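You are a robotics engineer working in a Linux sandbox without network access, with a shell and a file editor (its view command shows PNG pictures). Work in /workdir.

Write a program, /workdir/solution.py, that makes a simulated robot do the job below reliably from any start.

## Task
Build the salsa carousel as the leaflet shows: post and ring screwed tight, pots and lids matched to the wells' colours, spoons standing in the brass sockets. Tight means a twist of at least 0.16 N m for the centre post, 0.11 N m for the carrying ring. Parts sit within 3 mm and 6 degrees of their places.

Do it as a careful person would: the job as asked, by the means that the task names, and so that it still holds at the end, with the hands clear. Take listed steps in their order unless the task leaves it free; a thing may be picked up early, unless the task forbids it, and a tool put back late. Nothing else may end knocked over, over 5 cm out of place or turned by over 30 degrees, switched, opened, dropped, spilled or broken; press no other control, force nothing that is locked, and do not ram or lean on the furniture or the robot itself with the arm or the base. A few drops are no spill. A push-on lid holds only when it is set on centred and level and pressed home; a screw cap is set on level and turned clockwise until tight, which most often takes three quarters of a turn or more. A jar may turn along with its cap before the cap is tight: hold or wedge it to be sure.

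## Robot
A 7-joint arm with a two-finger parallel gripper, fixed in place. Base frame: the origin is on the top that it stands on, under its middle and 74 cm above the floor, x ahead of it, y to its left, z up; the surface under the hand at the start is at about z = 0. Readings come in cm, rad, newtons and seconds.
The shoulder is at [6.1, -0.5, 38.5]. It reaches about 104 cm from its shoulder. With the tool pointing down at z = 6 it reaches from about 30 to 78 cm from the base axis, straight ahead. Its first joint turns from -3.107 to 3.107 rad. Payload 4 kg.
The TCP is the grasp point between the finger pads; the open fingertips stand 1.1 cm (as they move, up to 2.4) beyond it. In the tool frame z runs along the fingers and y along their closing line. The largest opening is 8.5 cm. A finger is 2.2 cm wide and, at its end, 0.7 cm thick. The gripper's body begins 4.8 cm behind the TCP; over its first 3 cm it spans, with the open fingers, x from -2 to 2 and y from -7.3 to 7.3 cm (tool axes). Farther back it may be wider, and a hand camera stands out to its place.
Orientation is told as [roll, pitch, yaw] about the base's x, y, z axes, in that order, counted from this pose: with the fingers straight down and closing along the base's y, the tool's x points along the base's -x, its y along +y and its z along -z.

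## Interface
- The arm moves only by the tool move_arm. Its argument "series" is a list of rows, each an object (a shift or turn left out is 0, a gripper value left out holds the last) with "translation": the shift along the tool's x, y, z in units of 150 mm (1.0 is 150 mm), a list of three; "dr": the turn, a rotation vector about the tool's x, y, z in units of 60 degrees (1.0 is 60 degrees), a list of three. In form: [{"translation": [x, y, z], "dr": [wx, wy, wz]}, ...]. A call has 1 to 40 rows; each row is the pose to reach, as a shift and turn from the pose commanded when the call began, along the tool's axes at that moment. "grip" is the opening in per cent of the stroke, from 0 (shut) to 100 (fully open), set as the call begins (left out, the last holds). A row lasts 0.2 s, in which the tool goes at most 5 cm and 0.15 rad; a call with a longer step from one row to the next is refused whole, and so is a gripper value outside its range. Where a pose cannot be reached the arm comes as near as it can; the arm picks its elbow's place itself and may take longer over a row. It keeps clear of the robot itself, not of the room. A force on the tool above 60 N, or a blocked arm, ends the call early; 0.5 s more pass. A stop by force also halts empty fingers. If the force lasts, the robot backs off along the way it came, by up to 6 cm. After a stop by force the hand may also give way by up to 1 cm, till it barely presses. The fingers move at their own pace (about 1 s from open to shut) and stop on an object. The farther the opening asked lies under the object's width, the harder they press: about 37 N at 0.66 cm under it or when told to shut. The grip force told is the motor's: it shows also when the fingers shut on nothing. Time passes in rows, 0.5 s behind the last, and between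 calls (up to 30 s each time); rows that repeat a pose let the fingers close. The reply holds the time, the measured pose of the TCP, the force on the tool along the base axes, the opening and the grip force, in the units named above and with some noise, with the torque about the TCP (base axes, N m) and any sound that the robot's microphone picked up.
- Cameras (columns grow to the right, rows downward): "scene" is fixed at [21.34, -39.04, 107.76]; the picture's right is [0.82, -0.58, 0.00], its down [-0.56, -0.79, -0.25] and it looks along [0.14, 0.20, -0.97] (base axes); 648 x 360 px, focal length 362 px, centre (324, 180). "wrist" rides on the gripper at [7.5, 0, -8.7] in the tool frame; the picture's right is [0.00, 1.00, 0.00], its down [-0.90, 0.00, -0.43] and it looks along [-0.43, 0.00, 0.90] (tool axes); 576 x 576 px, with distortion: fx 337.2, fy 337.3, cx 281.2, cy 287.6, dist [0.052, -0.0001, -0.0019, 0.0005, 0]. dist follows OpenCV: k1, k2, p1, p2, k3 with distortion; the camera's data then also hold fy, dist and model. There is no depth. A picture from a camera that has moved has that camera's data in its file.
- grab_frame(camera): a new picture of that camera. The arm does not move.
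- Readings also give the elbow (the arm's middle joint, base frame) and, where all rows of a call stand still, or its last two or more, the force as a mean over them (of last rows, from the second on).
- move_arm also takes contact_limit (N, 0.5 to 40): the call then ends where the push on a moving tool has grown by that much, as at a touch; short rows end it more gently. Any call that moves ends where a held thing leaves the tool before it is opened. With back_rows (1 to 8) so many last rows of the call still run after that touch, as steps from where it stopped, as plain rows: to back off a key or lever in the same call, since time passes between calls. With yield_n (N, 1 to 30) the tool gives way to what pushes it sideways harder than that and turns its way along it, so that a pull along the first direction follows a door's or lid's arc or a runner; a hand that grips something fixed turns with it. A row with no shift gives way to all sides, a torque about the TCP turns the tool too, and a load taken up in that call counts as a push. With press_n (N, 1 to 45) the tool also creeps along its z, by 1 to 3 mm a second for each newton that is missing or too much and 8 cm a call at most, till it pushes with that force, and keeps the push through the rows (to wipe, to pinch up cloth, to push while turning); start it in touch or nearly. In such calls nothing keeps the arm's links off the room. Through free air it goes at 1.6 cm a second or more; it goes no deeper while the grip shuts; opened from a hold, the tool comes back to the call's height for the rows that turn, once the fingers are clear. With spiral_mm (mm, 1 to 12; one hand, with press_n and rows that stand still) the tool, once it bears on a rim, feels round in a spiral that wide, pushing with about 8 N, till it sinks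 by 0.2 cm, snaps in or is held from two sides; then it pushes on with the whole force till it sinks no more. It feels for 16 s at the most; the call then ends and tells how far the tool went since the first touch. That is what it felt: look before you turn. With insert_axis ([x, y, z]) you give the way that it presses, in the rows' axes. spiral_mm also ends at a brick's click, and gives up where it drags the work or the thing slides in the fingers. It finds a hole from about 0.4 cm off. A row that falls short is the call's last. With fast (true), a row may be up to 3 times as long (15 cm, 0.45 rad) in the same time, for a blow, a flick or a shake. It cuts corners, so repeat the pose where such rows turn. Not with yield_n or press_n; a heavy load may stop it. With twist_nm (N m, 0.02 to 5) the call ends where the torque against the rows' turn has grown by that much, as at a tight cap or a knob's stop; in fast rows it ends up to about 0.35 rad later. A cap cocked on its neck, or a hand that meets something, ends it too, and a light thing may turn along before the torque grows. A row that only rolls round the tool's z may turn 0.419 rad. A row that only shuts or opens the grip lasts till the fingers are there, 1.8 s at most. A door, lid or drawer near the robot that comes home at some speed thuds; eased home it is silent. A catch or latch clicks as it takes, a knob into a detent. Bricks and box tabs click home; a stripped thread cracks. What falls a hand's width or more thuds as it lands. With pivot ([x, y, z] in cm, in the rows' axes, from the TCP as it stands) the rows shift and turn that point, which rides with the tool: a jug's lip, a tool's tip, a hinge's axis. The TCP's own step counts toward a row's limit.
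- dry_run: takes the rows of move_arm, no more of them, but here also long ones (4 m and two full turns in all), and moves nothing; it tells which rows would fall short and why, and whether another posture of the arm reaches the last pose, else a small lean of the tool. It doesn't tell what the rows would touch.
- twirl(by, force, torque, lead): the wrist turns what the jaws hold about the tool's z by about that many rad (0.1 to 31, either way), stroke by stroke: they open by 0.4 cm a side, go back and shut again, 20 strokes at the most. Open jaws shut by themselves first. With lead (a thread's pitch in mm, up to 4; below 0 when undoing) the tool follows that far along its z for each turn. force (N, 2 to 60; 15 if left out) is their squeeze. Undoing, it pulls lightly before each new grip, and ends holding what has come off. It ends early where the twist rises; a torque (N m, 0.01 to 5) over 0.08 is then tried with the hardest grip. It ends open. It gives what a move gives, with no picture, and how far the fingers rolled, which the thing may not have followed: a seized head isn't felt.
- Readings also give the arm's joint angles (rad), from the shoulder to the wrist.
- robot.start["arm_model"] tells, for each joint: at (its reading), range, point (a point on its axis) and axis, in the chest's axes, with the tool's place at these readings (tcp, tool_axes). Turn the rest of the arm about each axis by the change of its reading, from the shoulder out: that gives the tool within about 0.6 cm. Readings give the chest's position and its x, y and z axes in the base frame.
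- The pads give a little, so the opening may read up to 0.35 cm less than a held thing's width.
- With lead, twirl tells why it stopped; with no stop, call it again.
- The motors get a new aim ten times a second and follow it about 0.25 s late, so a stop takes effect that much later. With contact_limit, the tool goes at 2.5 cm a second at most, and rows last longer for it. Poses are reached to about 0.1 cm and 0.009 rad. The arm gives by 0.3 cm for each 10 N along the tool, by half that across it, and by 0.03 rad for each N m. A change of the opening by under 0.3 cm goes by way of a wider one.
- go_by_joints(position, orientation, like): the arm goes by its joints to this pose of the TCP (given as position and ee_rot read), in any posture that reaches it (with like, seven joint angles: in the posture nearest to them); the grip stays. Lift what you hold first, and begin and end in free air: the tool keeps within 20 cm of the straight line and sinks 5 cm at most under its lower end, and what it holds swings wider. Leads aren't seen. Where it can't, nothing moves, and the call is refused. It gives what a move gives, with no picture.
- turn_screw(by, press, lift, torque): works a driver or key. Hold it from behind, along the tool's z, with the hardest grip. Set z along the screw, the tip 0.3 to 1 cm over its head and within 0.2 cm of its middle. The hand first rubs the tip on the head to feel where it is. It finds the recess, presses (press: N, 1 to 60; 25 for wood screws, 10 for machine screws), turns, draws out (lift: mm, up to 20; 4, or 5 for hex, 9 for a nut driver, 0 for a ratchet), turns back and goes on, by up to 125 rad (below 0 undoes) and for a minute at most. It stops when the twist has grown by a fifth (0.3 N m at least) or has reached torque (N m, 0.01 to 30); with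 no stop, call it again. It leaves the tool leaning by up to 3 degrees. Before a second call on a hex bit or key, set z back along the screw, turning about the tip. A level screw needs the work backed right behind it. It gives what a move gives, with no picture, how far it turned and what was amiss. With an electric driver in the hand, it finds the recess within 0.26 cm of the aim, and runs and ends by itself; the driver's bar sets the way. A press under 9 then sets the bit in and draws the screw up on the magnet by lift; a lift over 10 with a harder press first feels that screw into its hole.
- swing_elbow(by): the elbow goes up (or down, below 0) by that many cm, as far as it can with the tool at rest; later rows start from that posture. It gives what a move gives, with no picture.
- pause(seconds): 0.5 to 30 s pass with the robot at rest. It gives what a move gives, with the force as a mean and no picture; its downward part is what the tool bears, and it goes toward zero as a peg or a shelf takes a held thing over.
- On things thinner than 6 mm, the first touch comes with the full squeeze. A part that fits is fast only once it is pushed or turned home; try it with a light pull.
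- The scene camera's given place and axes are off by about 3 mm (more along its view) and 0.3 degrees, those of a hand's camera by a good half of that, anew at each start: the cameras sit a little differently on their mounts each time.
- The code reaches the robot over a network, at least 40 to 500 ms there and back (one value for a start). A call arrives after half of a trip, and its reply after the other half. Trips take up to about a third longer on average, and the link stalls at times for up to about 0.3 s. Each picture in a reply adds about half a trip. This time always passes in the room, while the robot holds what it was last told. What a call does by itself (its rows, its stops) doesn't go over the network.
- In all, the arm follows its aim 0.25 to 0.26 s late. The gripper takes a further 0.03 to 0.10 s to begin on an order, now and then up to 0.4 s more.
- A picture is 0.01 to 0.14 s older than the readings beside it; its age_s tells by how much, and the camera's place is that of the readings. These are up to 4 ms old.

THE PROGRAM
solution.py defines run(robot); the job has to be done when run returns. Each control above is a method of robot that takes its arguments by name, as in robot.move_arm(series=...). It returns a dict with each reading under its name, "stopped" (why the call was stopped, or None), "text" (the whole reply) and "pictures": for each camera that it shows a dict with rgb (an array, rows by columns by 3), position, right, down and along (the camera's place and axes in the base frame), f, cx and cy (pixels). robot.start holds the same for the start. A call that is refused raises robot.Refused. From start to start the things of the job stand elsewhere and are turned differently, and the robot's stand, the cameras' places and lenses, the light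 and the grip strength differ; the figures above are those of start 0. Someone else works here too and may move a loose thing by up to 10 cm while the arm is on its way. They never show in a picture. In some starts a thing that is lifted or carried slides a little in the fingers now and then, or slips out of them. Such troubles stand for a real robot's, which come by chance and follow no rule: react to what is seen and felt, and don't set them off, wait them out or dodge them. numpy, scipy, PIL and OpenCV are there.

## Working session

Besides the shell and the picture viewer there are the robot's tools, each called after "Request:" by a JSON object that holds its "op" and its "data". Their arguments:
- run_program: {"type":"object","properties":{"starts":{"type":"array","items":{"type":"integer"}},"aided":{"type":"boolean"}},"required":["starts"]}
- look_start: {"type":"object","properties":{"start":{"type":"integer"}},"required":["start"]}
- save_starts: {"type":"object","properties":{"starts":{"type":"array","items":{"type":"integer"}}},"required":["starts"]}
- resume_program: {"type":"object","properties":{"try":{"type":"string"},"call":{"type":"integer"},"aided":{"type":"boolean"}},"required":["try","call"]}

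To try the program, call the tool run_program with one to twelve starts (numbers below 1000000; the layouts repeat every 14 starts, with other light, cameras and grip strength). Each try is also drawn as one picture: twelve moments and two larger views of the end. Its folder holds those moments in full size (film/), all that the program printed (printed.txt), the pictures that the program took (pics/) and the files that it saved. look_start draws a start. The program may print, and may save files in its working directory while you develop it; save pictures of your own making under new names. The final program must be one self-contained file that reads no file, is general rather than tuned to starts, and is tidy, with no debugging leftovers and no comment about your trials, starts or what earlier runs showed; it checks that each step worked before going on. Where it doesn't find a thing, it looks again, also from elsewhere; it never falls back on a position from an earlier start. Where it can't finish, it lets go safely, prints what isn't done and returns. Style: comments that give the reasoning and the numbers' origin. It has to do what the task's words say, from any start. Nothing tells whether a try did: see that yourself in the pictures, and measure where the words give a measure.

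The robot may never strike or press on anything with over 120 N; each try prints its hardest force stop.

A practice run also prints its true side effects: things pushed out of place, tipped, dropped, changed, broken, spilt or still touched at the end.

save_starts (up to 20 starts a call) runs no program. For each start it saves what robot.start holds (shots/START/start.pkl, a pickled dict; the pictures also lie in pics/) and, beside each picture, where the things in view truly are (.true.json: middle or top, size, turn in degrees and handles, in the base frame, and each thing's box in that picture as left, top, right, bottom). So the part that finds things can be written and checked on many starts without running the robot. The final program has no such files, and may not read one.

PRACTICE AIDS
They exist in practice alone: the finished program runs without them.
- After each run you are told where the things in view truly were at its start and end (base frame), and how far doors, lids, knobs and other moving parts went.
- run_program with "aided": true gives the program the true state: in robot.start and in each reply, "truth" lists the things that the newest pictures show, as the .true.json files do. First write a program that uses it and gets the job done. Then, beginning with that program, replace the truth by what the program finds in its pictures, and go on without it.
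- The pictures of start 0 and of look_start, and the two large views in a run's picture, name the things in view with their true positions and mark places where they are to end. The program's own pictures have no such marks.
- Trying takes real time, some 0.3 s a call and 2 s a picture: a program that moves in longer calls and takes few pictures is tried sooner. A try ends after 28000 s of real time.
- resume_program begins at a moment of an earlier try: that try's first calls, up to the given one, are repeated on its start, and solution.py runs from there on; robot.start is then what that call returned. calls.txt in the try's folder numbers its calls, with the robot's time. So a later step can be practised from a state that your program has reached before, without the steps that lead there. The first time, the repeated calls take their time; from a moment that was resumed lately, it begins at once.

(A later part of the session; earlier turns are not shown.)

Request:
{"op": "run_program", "data": {"starts": [2003,2012,2013,2014,2015,2016,2018,2019,2020,2021,2022,2023], "aided": true}}

```text
start 2003: the program ran to its end; ended at 812 s after 513 calls; force stops 0; side effects: none; picture: runs/036_start2003/film.png
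truly, at the start (base frame, cm): carousel foot middle [29.5, 24.9, 3.9], turned -1.0 degrees; bearing ring middle [20.2, 39.5, 0.5], turned 80.0 degrees; turntable middle [4.2, 32.6, 1.9], turned 6.0 degrees; salsa pot middle [55.6, 18.6, 2.6], turned 74.0 degrees; pot lid middle [64.8, 29.2, 1.7], turned 92.0 degrees; salsa spoon middle [45.1, 36.8, 6.0], turned 3.0 degrees; salsa pot middle [66.1, 16.0, 2.6], turned 88.0 degrees; pot lid middle [44.6, 29.1, 1.7], turned 98.0 degrees; salsa spoon middle [51.1, 37.1, 6.0], turned 3.0 degrees; salsa pot middle [44.6, 19.0, 2.6], turned 53.0 degrees; pot lid middle [56.3, 28.4, 1.7], turned 80.0 degrees; salsa spoon middle [57.0, 37.5, 6.0], turned 3.0 degrees; centre post middle [30.1, 41.4, 4.8], turned 66.0 degrees; carrying ring middle [38.1, 42.4, 2.7], turned 5.0 degrees; spoon block middle [51.1, 37.1, 1.5], turned 3.0 degrees
truly, at the end (base frame, cm): turntable middle [29.6, 24.8, 4.7], turned -31.0 degrees; salsa pot middle [23.3, 24.8, 6.2], turned -151.0 degrees; pot lid middle [23.4, 24.9, 9.9], turned -44.0 degrees; salsa spoon middle [26.0, 31.3, 9.6], turned -150.0 degrees; salsa pot middle [32.6, 19.5, 6.2], turned 69.0 degrees; pot lid middle [32.5, 19.5, 9.9], turned 68.0 degrees; salsa spoon middle [25.8, 18.5, 9.6], turned -31.0 degrees; salsa pot middle [32.7, 30.1, 6.2], turned 104.0 degrees; pot lid middle [32.7, 30.1, 9.9], turned 139.0 degrees; salsa spoon middle [37.0, 24.7, 9.6], turned 90.0 degrees; centre post middle [29.5, 24.9, 11.3], turned 178.0 degrees; carrying ring middle [29.5, 24.9, 17.7], turned -25.0 degrees; salsa carousel leaflet middle [32.5, 55.6, 13.3], turned 2.0 degrees; spoon block middle [51.0, 37.2, 1.5], turned 3.0 degrees
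centre post: tight at 0.23 N m
carrying ring: tight at 0.15 N m
yellow pot: the yellow pot is not where it was
The carousel is built.
calls 513 pics 87 real 724 cpu 58

start 2012: the program ran to its end; ended at 827 s after 526 calls; force stops 0; side effects: none; picture: runs/036_start2012/film.png
truly, at the start (base frame, cm): carousel foot middle [32.0, 27.4, 3.9], turned -3.0 degrees; bearing ring middle [20.3, 41.6, 0.5], turned 90.0 degrees; turntable middle [2.6, 31.2, 1.9], turned -18.0 degrees; salsa pot middle [46.7, 8.5, 2.6], turned 100.0 degrees; pot lid middle [68.0, 33.4, 1.7], turned 123.0 degrees; salsa spoon middle [47.5, 40.2, 6.0], turned 9.0 degrees; salsa pot middle [58.5, 18.1, 2.6], turned 82.0 degrees; pot lid middle [45.3, 31.8, 1.7], turned 84.0 degrees; salsa spoon middle [53.5, 41.2, 6.0], turned 9.0 degrees; salsa pot middle [49.6, 20.8, 2.6], turned 74.0 degrees; pot lid middle [54.5, 32.2, 1.7], turned 91.0 degrees; salsa spoon middle [59.4, 42.2, 6.0], turned 9.0 degrees; centre post middle [18.4, 34.0, 4.8], turned 77.0 degrees; carrying ring middle [39.3, 39.9, 2.7], turned -5.0 degrees; salsa carousel leaflet middle [31.0, 55.7, 13.3], turned 1.0 degrees; spoon block middle [53.5, 41.2, 1.5], turned 9.0 degrees
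truly, at the end (base frame, cm): turntable middle [32.0, 27.3, 4.7], turned -46.0 degrees; salsa pot middle [25.9, 29.1, 6.2], turned -111.0 degrees; pot lid middle [25.9, 29.1, 9.9], turned 17.0 degrees; salsa spoon middle [30.2, 34.6, 9.6], turned -166.0 degrees; salsa pot middle [33.4, 21.4, 6.2], turned -8.0 degrees; pot lid middle [33.5, 21.3, 9.9], turned 24.0 degrees; salsa spoon middle [26.6, 22.2, 9.6], turned -46.0 degrees; salsa pot middle [36.3, 31.6, 6.2], turned 37.0 degrees; pot lid middle [36.3, 31.5, 9.9], turned 120.0 degrees; salsa spoon middle [39.0, 25.3, 9.6], turned 74.0 degrees; centre post middle [32.0, 27.4, 11.3], turned 160.0 degrees; carrying ring middle [32.0, 27.4, 17.7], turned -25.0 degrees; salsa carousel leaflet middle [31.0, 55.7, 13.3], turned 1.0 degrees; spoon block middle [53.4, 41.2, 1.5], turned 9.0 degrees
centre post: tight at 0.23 N m
carrying ring: tight at 0.16 N m
yellow pot: the yellow pot is not where it was
The carousel is built.
calls 526 pics 85 real 759 cpu 56

start 2013: the program ran to its end; ended at 956 s after 546 calls; force stops 0; side effects: none; picture: runs/036_start2013/film.png
truly, at the start (base frame, cm): carousel foot middle [29.2, 25.2, 3.9], turned 20.0 degrees; bearing ring middle [19.9, 41.5, 0.5], turned 90.0 degrees; turntable middle [4.1, 33.2, 1.9], turned 6.0 degrees; salsa pot middle [54.9, 15.6, 2.6], turned 70.0 degrees; pot lid middle [68.4, 31.4, 1.7], turned 87.0 degrees; salsa spoon middle [52.8, 38.9, 6.0], turned 9.0 degrees; salsa pot middle [63.6, 17.1, 2.6], turned 95.0 degrees; pot lid middle [45.7, 29.5, 1.7], turned 89.0 degrees; salsa spoon middle [58.7, 39.8, 6.0], turned 9.0 degrees; salsa pot middle [45.2, 19.5, 2.6], turned 92.0 degrees; pot lid middle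 [58.4, 31.5, 1.7], turned 103.0 degrees; salsa spoon middle [64.6, 40.8, 6.0], turned 9.0 degrees; centre post middle [29.9, 40.2, 4.8], turned 56.0 degrees; carrying ring middle [43.7, 37.8, 2.7], turned 15.0 degrees; salsa carousel leaflet middle [29.0, 55.6, 13.3], turned -1.0 degrees
truly, at the end (base frame, cm): turntable middle [29.2, 25.2, 4.7], turned -45.0 degrees; salsa pot middle [23.2, 26.9, 6.2], turned -143.0 degrees; pot lid middle [23.2, 26.9, 9.9], turned -18.0 degrees; salsa spoon middle [27.3, 32.4, 9.6], turned -166.0 degrees; salsa pot middle [30.7, 19.2, 6.2], turned -29.0 degrees; pot lid middle [30.6, 19.2, 9.9], turned 14.0 degrees; salsa spoon middle [23.9, 19.9, 9.6], turned -46.0 degrees; salsa pot middle [33.6, 29.5, 6.2], turned 107.0 degrees; pot lid middle [33.5, 29.5, 9.9], turned 163.0 degrees; salsa spoon middle [36.3, 23.2, 9.6], turned 76.0 degrees; centre post middle [29.2, 25.2, 11.3], turned 154.0 degrees; carrying ring middle [29.2, 25.2, 17.7], turned -23.0 degrees; salsa carousel leaflet middle [29.0, 55.6, 13.3], turned -1.0 degrees
bearing ring: the bearing ring is not where it was
centre post: tight at 0.21 N m
carrying ring: tight at 0.15 N m
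The carousel is built.
calls 546 pics 95 real 806 cpu 50

start 2014: the program ran to its end; ended at 958 s after 602 calls; force stops 0; side effects: none; picture: runs/036_start2014/film.png
truly, at the start (base frame, cm): carousel foot middle [29.7, 26.2, 3.9], turned -25.0 degrees; bearing ring middle [20.7, 41.8, 0.5], turned 90.0 degrees; turntable middle [5.8, 32.2, 1.9], turned 0.0 degrees; salsa pot middle [53.0, 16.0, 2.6], turned 77.0 degrees; pot lid middle [63.1, 21.2, 1.7], turned 93.0 degrees; salsa spoon middle [49.9, 37.9, 6.0], turned 0.0 degrees; salsa pot middle [63.3, 8.4, 2.6], turned 108.0 degrees; pot lid middle [45.3, 31.1, 1.7], turned 88.0 degrees; salsa spoon middle [55.9, 37.9, 6.0], turned 0.0 degrees; salsa pot middle [35.1, 7.4, 2.6], turned 107.0 degrees; pot lid middle [53.4, 29.0, 1.7], turned 84.0 degrees; salsa spoon middle [61.9, 38.0, 6.0], turned 0.0 degrees; centre post middle [27.5, 40.8, 4.8], turned 88.0 degrees; carrying ring middle [35.5, 40.1, 2.7], turned -3.0 degrees; spoon block middle [55.9, 37.9, 1.5], turned 0.0 degrees
truly, at the end (base frame, cm): turntable middle [29.8, 26.2, 4.7], turned -14.0 degrees; salsa pot middle [23.9, 24.5, 6.2], turned -133.0 degrees; pot lid middle [23.9, 24.5, 9.9], turned -101.0 degrees; salsa spoon middle [24.5, 31.4, 9.6], turned -134.0 degrees; salsa pot middle [34.3, 21.8, 6.2], turned 49.0 degrees; pot lid middle [34.2, 21.9, 9.9], turned 104.0 degrees; salsa spoon middle [28.0, 19.0, 9.6], turned -14.0 degrees; salsa pot middle [31.4, 32.2, 6.2], turned 170.0 degrees; pot lid middle [31.3, 32.1, 9.9], turned 159.0 degrees; salsa spoon middle [36.9, 28.1, 9.6], turned 106.0 degrees; centre post middle [29.8, 26.2, 11.3], turned 133.0 degrees; carrying ring middle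 [29.8, 26.2, 17.7], turned 159.0 degrees; salsa carousel leaflet middle [30.9, 56.2, 13.3], turned 1.0 degrees; spoon block middle [55.9, 37.9, 1.5], turned 0.0 degrees
turntable: the turntable is not where it was
centre post: it has slid in the fingers
centre post: tight at 0.23 N m
carrying ring: tight at 0.14 N m
The carousel is built.
calls 602 pics 105 real 917 cpu 124

start 2015: the program ran to its end; ended at 864 s after 508 calls; force stops 0; side effects: none; picture: runs/036_start2015/film.png
truly, at the start (base frame, cm): carousel foot middle [27.9, 27.9, 3.9], turned -5.0 degrees; bearing ring middle [21.0, 41.9, 0.5], turned 93.0 degrees; turntable middle [3.1, 29.3, 1.9], turned -6.0 degrees; salsa pot middle [46.6, 11.3, 2.6], turned 102.0 degrees; pot lid middle [68.1, 30.6, 1.7], turned 109.0 degrees; salsa spoon middle [48.7, 36.2, 6.0], turned 13.0 degrees; salsa pot middle [62.7, 20.6, 2.6], turned 125.0 degrees; pot lid middle [41.7, 26.0, 1.7], turned 91.0 degrees; salsa spoon middle [54.5, 37.6, 6.0], turned 13.0 degrees; salsa pot middle [37.7, 9.5, 2.6], turned 70.0 degrees; pot lid middle [52.4, 21.9, 1.7], turned 123.0 degrees; salsa spoon middle [60.4, 38.9, 6.0], turned 13.0 degrees; centre post middle [28.3, 42.0, 4.8], turned 89.0 degrees; carrying ring middle [33.8, 42.8, 2.7], turned -11.0 degrees; salsa carousel leaflet middle [24.5, 56.6, 13.3], turned 0.0 degrees; spoon block middle [54.5, 37.6, 1.5], turned 13.0 degrees
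truly, at the end (base frame, cm): turntable middle [27.9, 27.9, 4.7], turned -43.0 degrees; salsa pot middle [21.9, 29.4, 6.2], turned -104.0 degrees; pot lid middle [22.0, 29.4, 9.9], turned 1.0 degrees; salsa spoon middle [25.8, 35.0, 9.6], turned -163.0 degrees; salsa pot middle [29.7, 22.0, 6.2], turned 7.0 degrees; pot lid middle [29.7, 22.0, 9.9], turned 18.0 degrees; salsa spoon middle [22.8, 22.6, 9.6], turned -43.0 degrees; salsa pot middle [32.1, 32.5, 6.2], turned 100.0 degrees; pot lid middle [32.1, 32.4, 9.9], turned 140.0 degrees; salsa spoon middle [35.2, 26.2, 9.6], turned 77.0 degrees; centre post middle [27.8, 27.9, 11.3], turned 171.0 degrees; carrying ring middle [27.8, 27.9, 17.7], turned 169.0 degrees; salsa carousel leaflet middle [24.5, 56.6, 13.3], turned 0.0 degrees; spoon block middle [54.4, 37.5, 1.5], turned 13.0 degrees
centre post: tight at 0.24 N m
carrying ring: tight at 0.15 N m
The carousel is built.
calls 508 pics 75 real 810 cpu 45

start 2016: the program ran to its end; ended at 816 s after 471 calls; force stops 0; side effects: none; picture: runs/036_start2016/film.png
truly, at the start (base frame, cm): carousel foot middle [36.0, -5.9, 3.9], turned -35.0 degrees; bearing ring middle [42.1, 13.7, 0.5], turned 63.0 degrees; turntable middle [24.0, 18.0, 1.9], turned -42.0 degrees; salsa pot middle [39.2, -31.3, 2.6], turned 49.0 degrees; pot lid middle [56.7, -33.5, 1.7], turned 63.0 degrees; salsa spoon middle [61.5, -8.2, 6.0], turned -19.0 degrees; salsa pot middle [49.7, -40.4, 2.6], turned 15.0 degrees; pot lid middle [51.9, -12.6, 1.7], turned 27.0 degrees; salsa spoon middle [67.1, -10.1, 6.0], turned -19.0 degrees; salsa pot middle [46.3, -21.2, 2.6], turned 41.0 degrees; pot lid middle [59.9, -18.5, 1.7], turned 50.0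 degrees; salsa spoon middle [72.8, -12.1, 6.0], turned -19.0 degrees; centre post middle [45.9, 6.9, 4.8], turned 49.0 degrees; carrying ring middle [52.4, 1.5, 2.7], turned -74.0 degrees; salsa carousel leaflet middle [55.4, 22.6, 13.3], turned -45.0 degrees; spoon block middle [67.1, -10.1, 1.5], turned -19.0 degrees
truly, at the end (base frame, cm): turntable middle [36.0, -5.9, 4.7], turned -120.0 degrees; salsa pot middle [36.0, 0.3, 6.2], turned -176.0 degrees; pot lid middle [36.1, 0.3, 9.9], turned -177.0 degrees; salsa spoon middle [36.1, -13.2, 9.6], turned -1.0 degrees; salsa pot middle [30.7, -9.0, 6.2], turned -45.0 degrees; pot lid middle [30.8, -9.0, 9.9], turned -48.0 degrees; salsa spoon middle [29.7, -2.2, 9.6], turned -120.0 degrees; salsa pot middle [41.4, -9.0, 6.2], turned 40.0 degrees; pot lid middle [41.4, -9.0, 9.9], turned 35.0 degrees; salsa spoon middle [42.4, -2.2, 9.6], turned 120.0 degrees; centre post middle [36.0, -5.9, 11.3], turned 134.0 degrees; carrying ring middle [36.0, -5.9, 17.7], turned 95.0 degrees; salsa carousel leaflet middle [55.4, 22.6, 13.3], turned -45.0 degrees; spoon block middle [67.1, -10.1, 1.5], turned -19.0 degrees
centre post: tight at 0.22 N m
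carrying ring: tight at 0.15 N m
The carousel is built.
calls 471 pics 76 real 690 cpu 37

start 2018: the program ran to its end; ended at 763 s after 474 calls; force stops 0; side effects: none; picture: runs/036_start2018/film.png
truly, at the start (base frame, cm): carousel foot middle [31.6, 23.9, 3.9], turned -6.0 degrees; bearing ring middle [19.7, 40.9, 0.5], turned 88.0 degrees; turntable middle [4.3, 30.2, 1.9], turned -8.0 degrees; salsa pot middle [49.9, 9.3, 2.6], turned 93.0 degrees; pot lid middle [68.7, 28.6, 1.7], turned 118.0 degrees; salsa spoon middle [47.7, 37.8, 6.0], turned 8.0 degrees; salsa pot middle [61.5, 10.4, 2.6], turned 69.0 degrees; pot lid middle [45.9, 28.0, 1.7], turned 93.0 degrees; salsa spoon middle [53.6, 38.6, 6.0], turned 8.0 degrees; salsa pot middle [35.1, 7.3, 2.6], turned 117.0 degrees; pot lid middle [46.3, 19.3, 1.7], turned 81.0 degrees; salsa spoon middle [59.6, 39.5, 6.0], turned 8.0 degrees; centre post middle [28.6, 39.4, 4.8], turned 117.0 degrees; carrying ring middle [40.9, 39.9, 2.7], turned 1.0 degrees; spoon block middle [53.6, 38.6, 1.5], turned 8.0 degrees; salsa carousel leaflet middle [34.6, 55.5, 13.3], turned 1.0 degrees
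truly, at the end (base frame, cm): turntable middle [31.6, 23.9, 4.7], turned -45.0 degrees; salsa pot middle [25.6, 25.5, 6.2], turned -118.0 degrees; pot lid middle [25.6, 25.5, 9.9], turned 148.0 degrees; salsa spoon middle [29.7, 31.0, 9.6], turned -165.0 degrees; salsa pot middle [33.2, 18.0, 6.2], turned -22.0 degrees; pot lid middle [33.2, 18.0, 9.9], turned 2.0 degrees; salsa spoon middle [26.3, 18.6, 9.6], turned -45.0 degrees; salsa pot middle [35.9, 28.2, 6.2], turned 147.0 degrees; pot lid middle [36.0, 28.3, 9.9], turned 95.0 degrees; salsa spoon middle [38.7, 22.0, 9.6], turned 75.0 degrees; centre post middle [31.6, 23.9, 11.3], turned -147.0 degrees; carrying ring middle [31.6, 23.9, 17.7], turned -22.0 degrees; salsa carousel leaflet middle [34.6, 55.5, 13.3], turned 1.0 degrees; spoon block middle [53.6, 38.6, 1.5], turned 8.0 degrees
centre post: tight at 0.23 N m
carrying ring: tight at 0.15 N m
The carousel is built.
calls 474 pics 79 real 709 cpu 48

start 2019: the program ran to its end; ended at 955 s after 516 calls; force stops 0; side effects: none; picture: runs/036_start2019/film.png
truly, at the start (base frame, cm): carousel foot middle [29.0, 24.2, 3.9], turned 4.0 degrees; bearing ring middle [19.2, 38.4, 0.5], turned 101.0 degrees; turntable middle [4.2, 31.5, 1.9], turned -6.0 degrees; salsa pot middle [54.2, 16.3, 2.6], turned 125.0 degrees; pot lid middle [63.9, 23.4, 1.7], turned 65.0 degrees; salsa spoon middle [47.1, 38.9, 6.0], turned -4.0 degrees; salsa pot middle [64.5, 13.6, 2.6], turned 109.0 degrees; pot lid middle [46.1, 29.5, 1.7], turned 81.0 degrees; salsa spoon middle [53.1, 38.5, 6.0], turned -4.0 degrees; salsa pot middle [42.3, 18.4, 2.6], turned 95.0 degrees; pot lid middle [54.5, 29.5, 1.7], turned 90.0 degrees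; salsa spoon middle [59.0, 38.1, 6.0], turned -4.0 degrees; centre post middle [30.1, 39.4, 4.8], turned 77.0 degrees; carrying ring middle [39.4, 39.1, 2.7], turned 25.0 degrees; salsa carousel leaflet middle [32.6, 55.0, 13.3], turned 0.0 degrees; spoon block middle [53.1, 38.5, 1.5], turned -4.0 degrees
truly, at the end (base frame, cm): turntable middle [29.1, 24.2, 4.7], turned -30.0 degrees; salsa pot middle [22.9, 24.3, 6.2], turned -86.0 degrees; pot lid middle [22.9, 24.2, 9.9], turned -117.0 degrees; salsa spoon middle [25.4, 30.7, 9.6], turned -150.0 degrees; salsa pot middle [32.2, 18.8, 6.2], turned 78.0 degrees; pot lid middle [32.2, 18.9, 9.9], turned 6.0 degrees; salsa spoon middle [25.4, 17.9, 9.6], turned -31.0 degrees; salsa pot middle [32.1, 29.5, 6.2], turned 154.0 degrees; pot lid middle [32.1, 29.4, 9.9], turned 135.0 degrees; salsa spoon middle [36.5, 24.1, 9.6], turned 90.0 degrees; centre post middle [29.0, 24.2, 11.3], turned 176.0 degrees; carrying ring middle [29.0, 24.2, 17.7], turned 157.0 degrees; salsa carousel leaflet middle [32.6, 55.0, 13.3], turned 0.0 degrees; spoon block middle [53.0, 38.6, 1.5], turned -4.0 degrees
centre post: tight at 0.23 N m
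carrying ring: tight at 0.15 N m
The carousel is built.
calls 516 pics 91 real 830 cpu 50

start 2020: the program ran to its end; ended at 844 s after 512 calls; force stops 0; side effects: none; picture: runs/036_start2020/film.png
truly, at the start (base frame, cm): carousel foot middle [30.2, 26.6, 3.9], turned 17.0 degrees; bearing ring middle [19.1, 41.1, 0.5], turned 83.0 degrees; turntable middle [4.9, 27.8, 1.9], turned 2.0 degrees; salsa pot middle [55.5, 18.3, 2.6], turned 61.0 degrees; pot lid middle [65.5, 35.0, 1.7], turned 70.0 degrees; salsa spoon middle [45.8, 38.1, 6.0], turned 8.0 degrees; salsa pot middle [65.4, 21.0, 2.6], turned 95.0 degrees; pot lid middle [46.0, 27.9, 1.7], turned 83.0 degrees; salsa spoon middle [51.8, 39.0, 6.0], turned 8.0 degrees; salsa pot middle [45.6, 19.2, 2.6], turned 76.0 degrees; pot lid middle [54.3, 30.7, 1.7], turned 87.0 degrees; salsa spoon middle [57.7, 39.9, 6.0], turned 8.0 degrees; centre post middle [29.6, 41.6, 4.8], turned 97.0 degrees; carrying ring middle [37.0, 40.7, 2.7], turned -7.0 degrees; salsa carousel leaflet middle [28.8, 56.3, 13.3], turned 2.0 degrees; taco shell middle [-17.0, 39.5, 3.1], turned 0.0 degrees
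truly, at the end (base frame, cm): turntable middle [30.2, 26.6, 4.7], turned -45.0 degrees; salsa pot middle [24.2, 28.2, 6.2], turned -149.0 degrees; pot lid middle [24.3, 28.2, 9.9], turned -58.0 degrees; salsa spoon middle [28.3, 33.8, 9.6], turned -165.0 degrees; salsa pot middle [31.7, 20.6, 6.2], turned 79.0 degrees; pot lid middle [31.7, 20.6, 9.9], turned 8.0 degrees; salsa spoon middle [24.9, 21.3, 9.6], turned -46.0 degrees; salsa pot middle [34.5, 31.0, 6.2], turned 90.0 degrees; pot lid middle [34.5, 31.0, 9.9], turned 117.0 degrees; salsa spoon middle [37.4, 24.6, 9.6], turned 74.0 degrees; centre post middle [30.2, 26.6, 11.3], turned 98.0 degrees; carrying ring middle [30.2, 26.6, 17.7], turned -22.0 degrees; salsa carousel leaflet middle [28.8, 56.3, 13.3], turned 2.0 degrees; spoon block middle [51.8, 39.0, 1.5], turned 8.0 degrees
centre post: it has slid in the fingers
centre post: tight at 0.24 N m
carrying ring: tight at 0.14 N m
The carousel is built.
calls 512 pics 84 real 787 cpu 71

start 2021: the program ran to its end; ended at 865 s after 507 calls; force stops 0; side effects: none; picture: runs/036_start2021/film.png
truly, at the start (base frame, cm): carousel foot middle [29.0, 24.6, 3.9], turned 3.0 degrees; bearing ring middle [19.5, 41.3, 0.5], turned 85.0 degrees; turntable middle [4.2, 29.6, 1.9], turned 7.0 degrees; salsa pot middle [50.8, 6.9, 2.6], turned 99.0 degrees; pot lid middle [68.9, 29.4, 1.7], turned 79.0 degrees; salsa spoon middle [52.2, 38.0, 6.0], turned 17.0 degrees; salsa pot middle [54.4, 20.5, 2.6], turned 104.0 degrees; pot lid middle [42.6, 23.2, 1.7], turned 88.0 degrees; salsa spoon middle [58.0, 39.7, 6.0], turned 17.0 degrees; salsa pot middle [36.7, 10.0, 2.6], turned 80.0 degrees; pot lid middle [52.1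, 29.6, 1.7], turned 109.0 degrees; salsa spoon middle [63.7, 41.4, 6.0], turned 17.0 degrees; centre post middle [26.2, 38.2, 4.8], turned 59.0 degrees; carrying ring middle [45.8, 37.8, 2.7], turned -21.0 degrees; spoon block middle [58.0, 39.7, 1.5], turned 17.0 degrees
truly, at the end (base frame, cm): turntable middle [29.0, 24.7, 4.7], turned -45.0 degrees; salsa pot middle [23.0, 26.3, 6.2], turned -117.0 degrees; pot lid middle [23.2, 26.3, 9.9], turned -26.0 degrees; salsa spoon middle [27.1, 31.9, 9.6], turned -164.0 degrees; salsa pot middle [30.7, 18.7, 6.2], turned -15.0 degrees; pot lid middle [30.6, 18.8, 9.9], turned 13.0 degrees; salsa spoon middle [23.8, 19.4, 9.6], turned -45.0 degrees; salsa pot middle [33.4, 29.0, 6.2], turned 110.0 degrees; pot lid middle [33.3, 29.0, 9.9], turned 169.0 degrees; salsa spoon middle [36.2, 22.8, 9.6], turned 75.0 degrees; centre post middle [29.0, 24.6, 11.3], turned 156.0 degrees; carrying ring middle [29.0, 24.6, 17.7], turned 144.0 degrees; salsa carousel leaflet middle [23.7, 55.7, 13.3], turned 0.0 degrees
centre post: tight at 0.23 N m
carrying ring: tight at 0.15 N m
The carousel is built.
calls 507 pics 83 real 815 cpu 50

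start 2022: the program ran to its end; ended at 841 s after 476 calls; force stops 0; side effects: none; picture: runs/036_start2022/film.png
truly, at the start (base frame, cm): carousel foot middle [30.5, 23.6, 3.9], turned 3.0 degrees; bearing ring middle [19.6, 37.5, 0.5], turned 112.0 degrees; turntable middle [3.0, 28.2, 1.9], turned 0.0 degrees; salsa pot middle [55.2, 14.1, 2.6], turned 65.0 degrees; pot lid middle [68.3, 31.6, 1.7], turned 88.0 degrees; salsa spoon middle [48.3, 38.1, 6.0], turned 10.0 degrees; salsa pot middle [65.5, 20.5, 2.6], turned 74.0 degrees; pot lid middle [45.8, 22.1, 1.7], turned 93.0 degrees; salsa spoon middle [54.2, 39.1, 6.0], turned 10.0 degrees; salsa pot middle [33.5, 9.4, 2.6], turned 105.0 degrees; pot lid middle [55.4, 27.5, 1.7], turned 90.0 degrees; salsa spoon middle [60.1, 40.1, 6.0], turned 10.0 degrees; centre post middle [18.2, 26.9, 4.8], turned 85.0 degrees; carrying ring middle [39.3, 36.2, 2.7], turned -27.0 degrees; salsa carousel leaflet middle [39.6, 55.4, 13.3], turned -1.0 degrees; spoon block middle [54.2, 39.1, 1.5], turned 10.0 degrees
truly, at the end (base frame, cm): turntable middle [30.5, 23.6, 4.7], turned -44.0 degrees; salsa pot middle [24.6, 25.1, 6.2], turned -145.0 degrees; pot lid middle [24.5, 25.1, 9.9], turned -20.0 degrees; salsa spoon middle [28.6, 30.7, 9.6], turned -164.0 degrees; salsa pot middle [32.2, 17.6, 6.2], turned 45.0 degrees; pot lid middle [32.2, 17.6, 9.9], turned -5.0 degrees; salsa spoon middle [25.4, 18.3, 9.6], turned -44.0 degrees; salsa pot middle [34.9, 28.0, 6.2], turned -149.0 degrees; pot lid middle [34.8, 27.9, 9.9], turned 105.0 degrees; salsa spoon middle [37.7, 21.7, 9.6], turned 75.0 degrees; centre post middle [30.5, 23.6, 11.3], turned -179.0 degrees; carrying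 ring middle [30.5, 23.6, 17.7], turned -23.0 degrees; salsa carousel leaflet middle [39.6, 55.4, 13.3], turned -1.0 degrees; spoon block middle [54.3, 39.1, 1.5], turned 10.0 degrees
centre post: tight at 0.24 N m
carrying ring: tight at 0.15 N m
The carousel is built.
calls 476 pics 79 real 718 cpu 46

start 2023: the program ran to its end; ended at 838 s after 494 calls; force stops 0; side effects: none; picture: runs/036_start2023/film.png
truly, at the start (base frame, cm): carousel foot middle [28.5, 25.0, 3.9], turned -5.0 degrees; bearing ring middle [21.6, 39.8, 0.5], turned 94.0 degrees; turntable middle [2.9, 31.4, 1.9], turned 20.0 degrees; salsa pot middle [52.6, 13.3, 2.6], turned 86.0 degrees; pot lid middle [67.1, 34.4, 1.7], turned 100.0 degrees; salsa spoon middle [45.7, 40.4, 6.0], turned 2.0 degrees; salsa pot middle [63.3, 17.9, 2.6], turned 121.0 degrees; pot lid middle [45.4, 29.6, 1.7], turned 85.0 degrees; salsa spoon middle [51.7, 40.6, 6.0], turned 2.0 degrees; salsa pot middle [44.4, 14.7, 2.6], turned 105.0 degrees; pot lid middle [57.8, 32.3, 1.7], turned 89.0 degrees; salsa spoon middle [57.7, 40.9, 6.0], turned 2.0 degrees; centre post middle [29.3, 41.4, 4.8], turned 98.0 degrees; carrying ring middle [38.9, 39.7, 2.7], turned -2.0 degrees; spoon block middle [51.7, 40.6, 1.5], turned 2.0 degrees
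truly, at the end (base frame, cm): turntable middle [28.6, 25.0, 4.7], turned -31.0 degrees; salsa pot middle [22.4, 25.1, 6.2], turned -140.0 degrees; pot lid middle [22.5, 25.0, 9.9], turned -5.0 degrees; salsa spoon middle [25.0, 31.5, 9.6], turned -151.0 degrees; salsa pot middle [31.7, 19.7, 6.2], turned 0.0 degrees; pot lid middle [31.7, 19.7, 9.9], turned 9.0 degrees; salsa spoon middle [24.8, 18.6, 9.6], turned -31.0 degrees; salsa pot middle [31.8, 30.4, 6.2], turned 149.0 degrees; pot lid middle [31.7, 30.4, 9.9], turned 148.0 degrees; salsa spoon middle [35.9, 24.9, 9.6], turned 90.0 degrees; centre post middle [28.6, 25.0, 11.3], turned -133.0 degrees; carrying ring middle [28.6, 25.0, 17.7], turned -23.0 degrees; salsa carousel leaflet middle [37.2, 55.3, 13.3], turned 0.0 degrees; spoon block middle [51.8, 40.6, 1.5], turned 2.0 degrees
centre post: tight at 0.23 N m
carrying ring: tight at 0.16 N m
The carousel is built.
calls 494 pics 75 real 769 cpu 47
```

```bash
cd /workdir && cat dev/mk.sh && dev/mk.sh final && wc solution.py && awk 'length>120' solution.py && grep -n "print(" solution.py && grep -n -i "open(\|pickle\|truth\|import " solution.py
```

```text
#!/bin/bash
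# dev build: core + harness (+ optional experiment file); "final" builds the core alone
cd /workdir/src
if [ "$1" = final ]; then cat [a-y]_*.py > ../solution.py; else cat [a-z]_*.py $1 > ../solution.py; fi
python -m py_compile ../solution.py && wc -l ../solution.py
1970 ../solution.py
 1970 12769 99332 solution.py
1809:                print('%s: tight at %.2f N m' % (part.name, twist))
1938:                print('%s: %s' % (name, trouble))
1969:            print(trouble)
1970:    print('Not done: ' + ', '.join(part.name for part in job.undone) if job.undone else 'The carousel is built.')
10:import collections
11:import copy
12:import functools
13:import itertools
14:import math
16:import cv2
17:import numpy as np
18:from scipy.spatial.transform import Rotation
19:from scipy.stats import qmc
```

```bash
cd /workdir && python dev/stats.py 036_ 2>&1 | tail -40; python dev/t36.py 2>&1 | tail -20
```

```text
036_start2003 ['0.27(4)', '0.18(5)'] 20:BIG | 77:unseated bearing ring 0.85 1.17 | 212:centre post: tight at 0.23 N m | 329:carrying ring: tight at 0.15 N m | 347:yellow pot: the yellow pot is not where it was | 523:unseated red lid 0.87 1.12 | 566:unseated green lid 0.75 1.45
036_start2012 ['0.25(6)', '0.17(6)'] 15:BIG | 70:unseated bearing ring 0.83 1.64 | 216:centre post: tight at 0.23 N m | 341:carrying ring: tight at 0.16 N m | 355:yellow pot: the yellow pot is not where it was | 501:unseated yellow lid 0.85 1.41 | 576:unseated green lid 0.84 1.03
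036_start2013 ['0.21(5)', '0.16(5)'] 50:bearing ring: the bearing ring is not where it was | 94:spiral SET_IN bearing ring | 102:unseated bearing ring 0.89 1.18 | 172:spiral SET_IN centre post | 244:centre post: tight at 0.21 N m | 361:carrying ring: tight at 0.15 N m | 501:unseated yellow lid 0.77 1.47 | 546:unseated red lid 0.85 1.52 | 577:slid green lid | 594:unseated green lid 0.83 1.73 | 643:unseated spoon 1 0.92 1.01
036_start2014 ['0.23(10)', '0.16(3)'] 15:BIG | 73:unseated bearing ring 0.83 1.61 | 96:turntable: the turntable is not where it was | 154:slid turntable | 159:spiral SET_IN turntable | 188:slid centre post | 189:centre post: it has slid in the fingers | 332:centre post: tight at 0.23 N m | 445:carrying ring: tight at 0.14 N m | 452:unseated carrying ring 0.76 1.37 | 594:unseated yellow lid 0.74 1.66 | 636:unseated red lid 0.83 1.34 | 678:unseated green lid 0.82 1.52
036_start2015 ['0.27(9)', '0.17(6)'] 15:BIG | 64:spiral SET_IN bearing ring | 72:unseated bearing ring 0.92 1.26 | 231:centre post: tight at 0.24 N m | 265:spiral SET_IN carrying ring | 356:carrying ring: tight at 0.15 N m | 513:spiral SET_IN red lid | 553:unseated green lid 0.83 1.71
036_start2016 ['0.23(4)', '0.16(6)'] 63:spiral SET_IN bearing ring | 71:unseated bearing ring 0.81 1.42 | 108:spiral SET_IN turntable | 208:centre post: tight at 0.22 N m | 322:carrying ring: tight at 0.15 N m | 329:unseated carrying ring 0.54 0.89 | 527:unseated green lid 0.86 1.38
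036_start2018 ['0.26(6)', '0.16(4)'] 5:BIG | 14:BIG | 15:BIG | 63:spiral SET_IN bearing ring | 71:unseated bearing ring 0.82 1.11 | 205:centre post: tight at 0.23 N m | 315:carrying ring: tight at 0.15 N m | 510:unseated green lid 0.74 1.45 | 567:BIG | 626:unseated spoon 3 0.94 1.06
036_start2019 ['0.24(5)', '0.17(5)'] 70:unseated bearing ring 0.88 1.30 | 207:centre post: tight at 0.23 N m | 239:spiral SET_IN carrying ring | 321:carrying ring: tight at 0.15 N m | 328:unseated carrying ring 0.70 1.24 | 502:unseated red lid 0.79 1.41 | 543:unseated green lid 0.81 1.73 | 590:unseated spoon 1 0.82 1.12 | 638:unseated spoon 2 0.89 1.08
036_start2020 ['0.25(5)', '0.16(4)'] 71:unseated bearing ring 0.80 1.54 | 134:slid centre post | 135:centre post: it has slid in the fingers | 185:spiral SET_IN centre post | 256:centre post: tight at 0.24 N m | 364:carrying ring: tight at 0.14 N m | 536:unseated red lid 0.84 1.17
036_start2021 ['0.25(6)', '0.17(5)'] 7:BIG | 16:BIG | 17:BIG | 66:spiral SET_IN bearing ring | 74:unseated bearing ring 0.90 1.07 | 143:spiral SET_IN centre post | 212:centre post: tight at 0.23 N m | 246:spiral SET_IN carrying ring | 332:carrying ring: tight at 0.15 N m | 339:unseated carrying ring 0.62 1.23 | 403:slid red pot | 511:unseated red lid 0.85 1.41 | 554:unseated green lid 0.81 1.49
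036_start2022 ['0.27(3)', '0.15(4)'] 193:centre post: tight at 0.24 N m | 304:carrying ring: tight at 0.15 N m | 438:unseated yellow lid 0.86 1.43 | 480:unseated red lid 0.87 1.10 | 559:unseated spoon 1 0.85 1.30
036_start2023 ['0.25(5)', '0.16(5)'] 15:BIG | 73:unseated bearing ring 0.87 1.60 | 141:spiral SET_IN centre post | 211:centre post: tight at 0.23 N m | 330:carrying ring: tight at 0.16 N m | 467:unseated yellow lid 0.85 1.40
bearing ring   seated sup min 0.75 p10 0.80  misfit max 1.64 p90 1.59 | held min 0.85 p10 0.86 | conf min 0.69 p10 0.73
turntable      seated sup min 0.84 p10 0.86  misfit max 0.28 p90 0.14 | held min 0.27 p10 0.63 | conf min 0.54 p10 0.84
centre post    seated sup min 0.80 p10 0.88  misfit max 0.76 p90 0.71 | held min 0.21 p10 0.50 | conf min 0.58 p10 0.66
carrying ring  seated sup min 0.54 p10 0.63  misfit max 1.37 p90 1.03 | held min 0.71 p10 0.76 | conf min 0.64 p10 0.70
pot            seated sup min 0.70 p10 0.79  misfit max 0.52 p90 0.36 | held min 0.49 p10 0.71 | conf min 0.52 p10 0.62
lid            seated sup min 0.68 p10 0.76  misfit max 1.73 p90 1.45 | held min 0.36 p10 0.89 | conf min 0.72 p10 0.83
spoon          seated sup min 0.64 p10 0.73  misfit max 1.30 p90 0.82 | held min 0.79 p10 0.84 | conf min 0.16 p10 0.23
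5.39 033_start224 340 2 False 9.11 [-0.5, 0.6, -0.4] [-5.4  0.4 -8.4]
5.39 033_start224 343 5 True 8.13 [-1.2, -0.7, -0.4] [-5.4  0.4 -9.4]
5.39 033_start99 300 5 True 8.23 [0.5, -0.2, 0.9] [-5.4 -0.5 -9.7]
5.41 021_start64 380 5 True 8.85 [-0.2, -1.0, 0.4] [-5.4 -0.2 -6.1]
5.42 018_start16 348 2 False 9.31 [-1.3, -0.4, -0.4] [-5.3 -1.  -8.4]
5.42 018_start24 356 2 False 9.46 [0.1, 0.4, -0.8] [-5.3 -0.9 -8.3]
5.42 032_start89 422 5 True 8.2 [0.3, 0.2, 0.9] [-4.5 -3.1 -9.6]
5.43 035_start2011 341 2 False 9.15 [-0.5, 0.2, -1.3] [-5.3 -1.2 -6. ]
5.46 018_start20 331 2 False 9.32 [1.0, -0.5, -0.6] [-5.5  0.2 -6.1]
5.46 020_start52 300 2 False 9.27 [0.1, -0.8, -0.7] [-5.2 -1.6 -6.2]
5.46 032_start91 367 2 False 9.28 [-0.6, 0.4, -0.4] [-5.4 -0.7 -8.4]
5.46 033_start149 323 2 False 9.33 [0.7, 0.7, -1.5] [-5.4  0.3 -8.2]
5.47 018_start16 349 5 True 8.14 [0.3, 0.2, 1.4] [-5.4 -0.9 -9.6]
5.47 035_start2009 301 5 True 8.24 [-0.1, 0.0, 0.2] [-4.5  3.1 -9.4]
5.48 035_start2000 320 2 False 9.38 [-0.6, -0.2, -1.1] [-5.   2.3 -8.4]
5.49 033_start9 336 5 True 8.29 [-0.5, -0.2, -0.5] [-5.5  0.2 -9.5]
5.49 035_start2001 366 2 False 9.42 [0.4, -0.3, -0.3] [-4.8 -2.6 -6.1]
5.51 032_start89 419 2 False 9.39 [0.7, 0.3, -0.9] [-4.5 -3.2 -8.4]
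5.53 029_start61 323 2 False 9.21 [-0.2, 0.9, -1.1] [-5.3 -1.4 -6.3]
5.54 033_start9 333 2 False 9.48 [0.3, 0.0, -1.2] [-5.5  0.2 -8.3]
```

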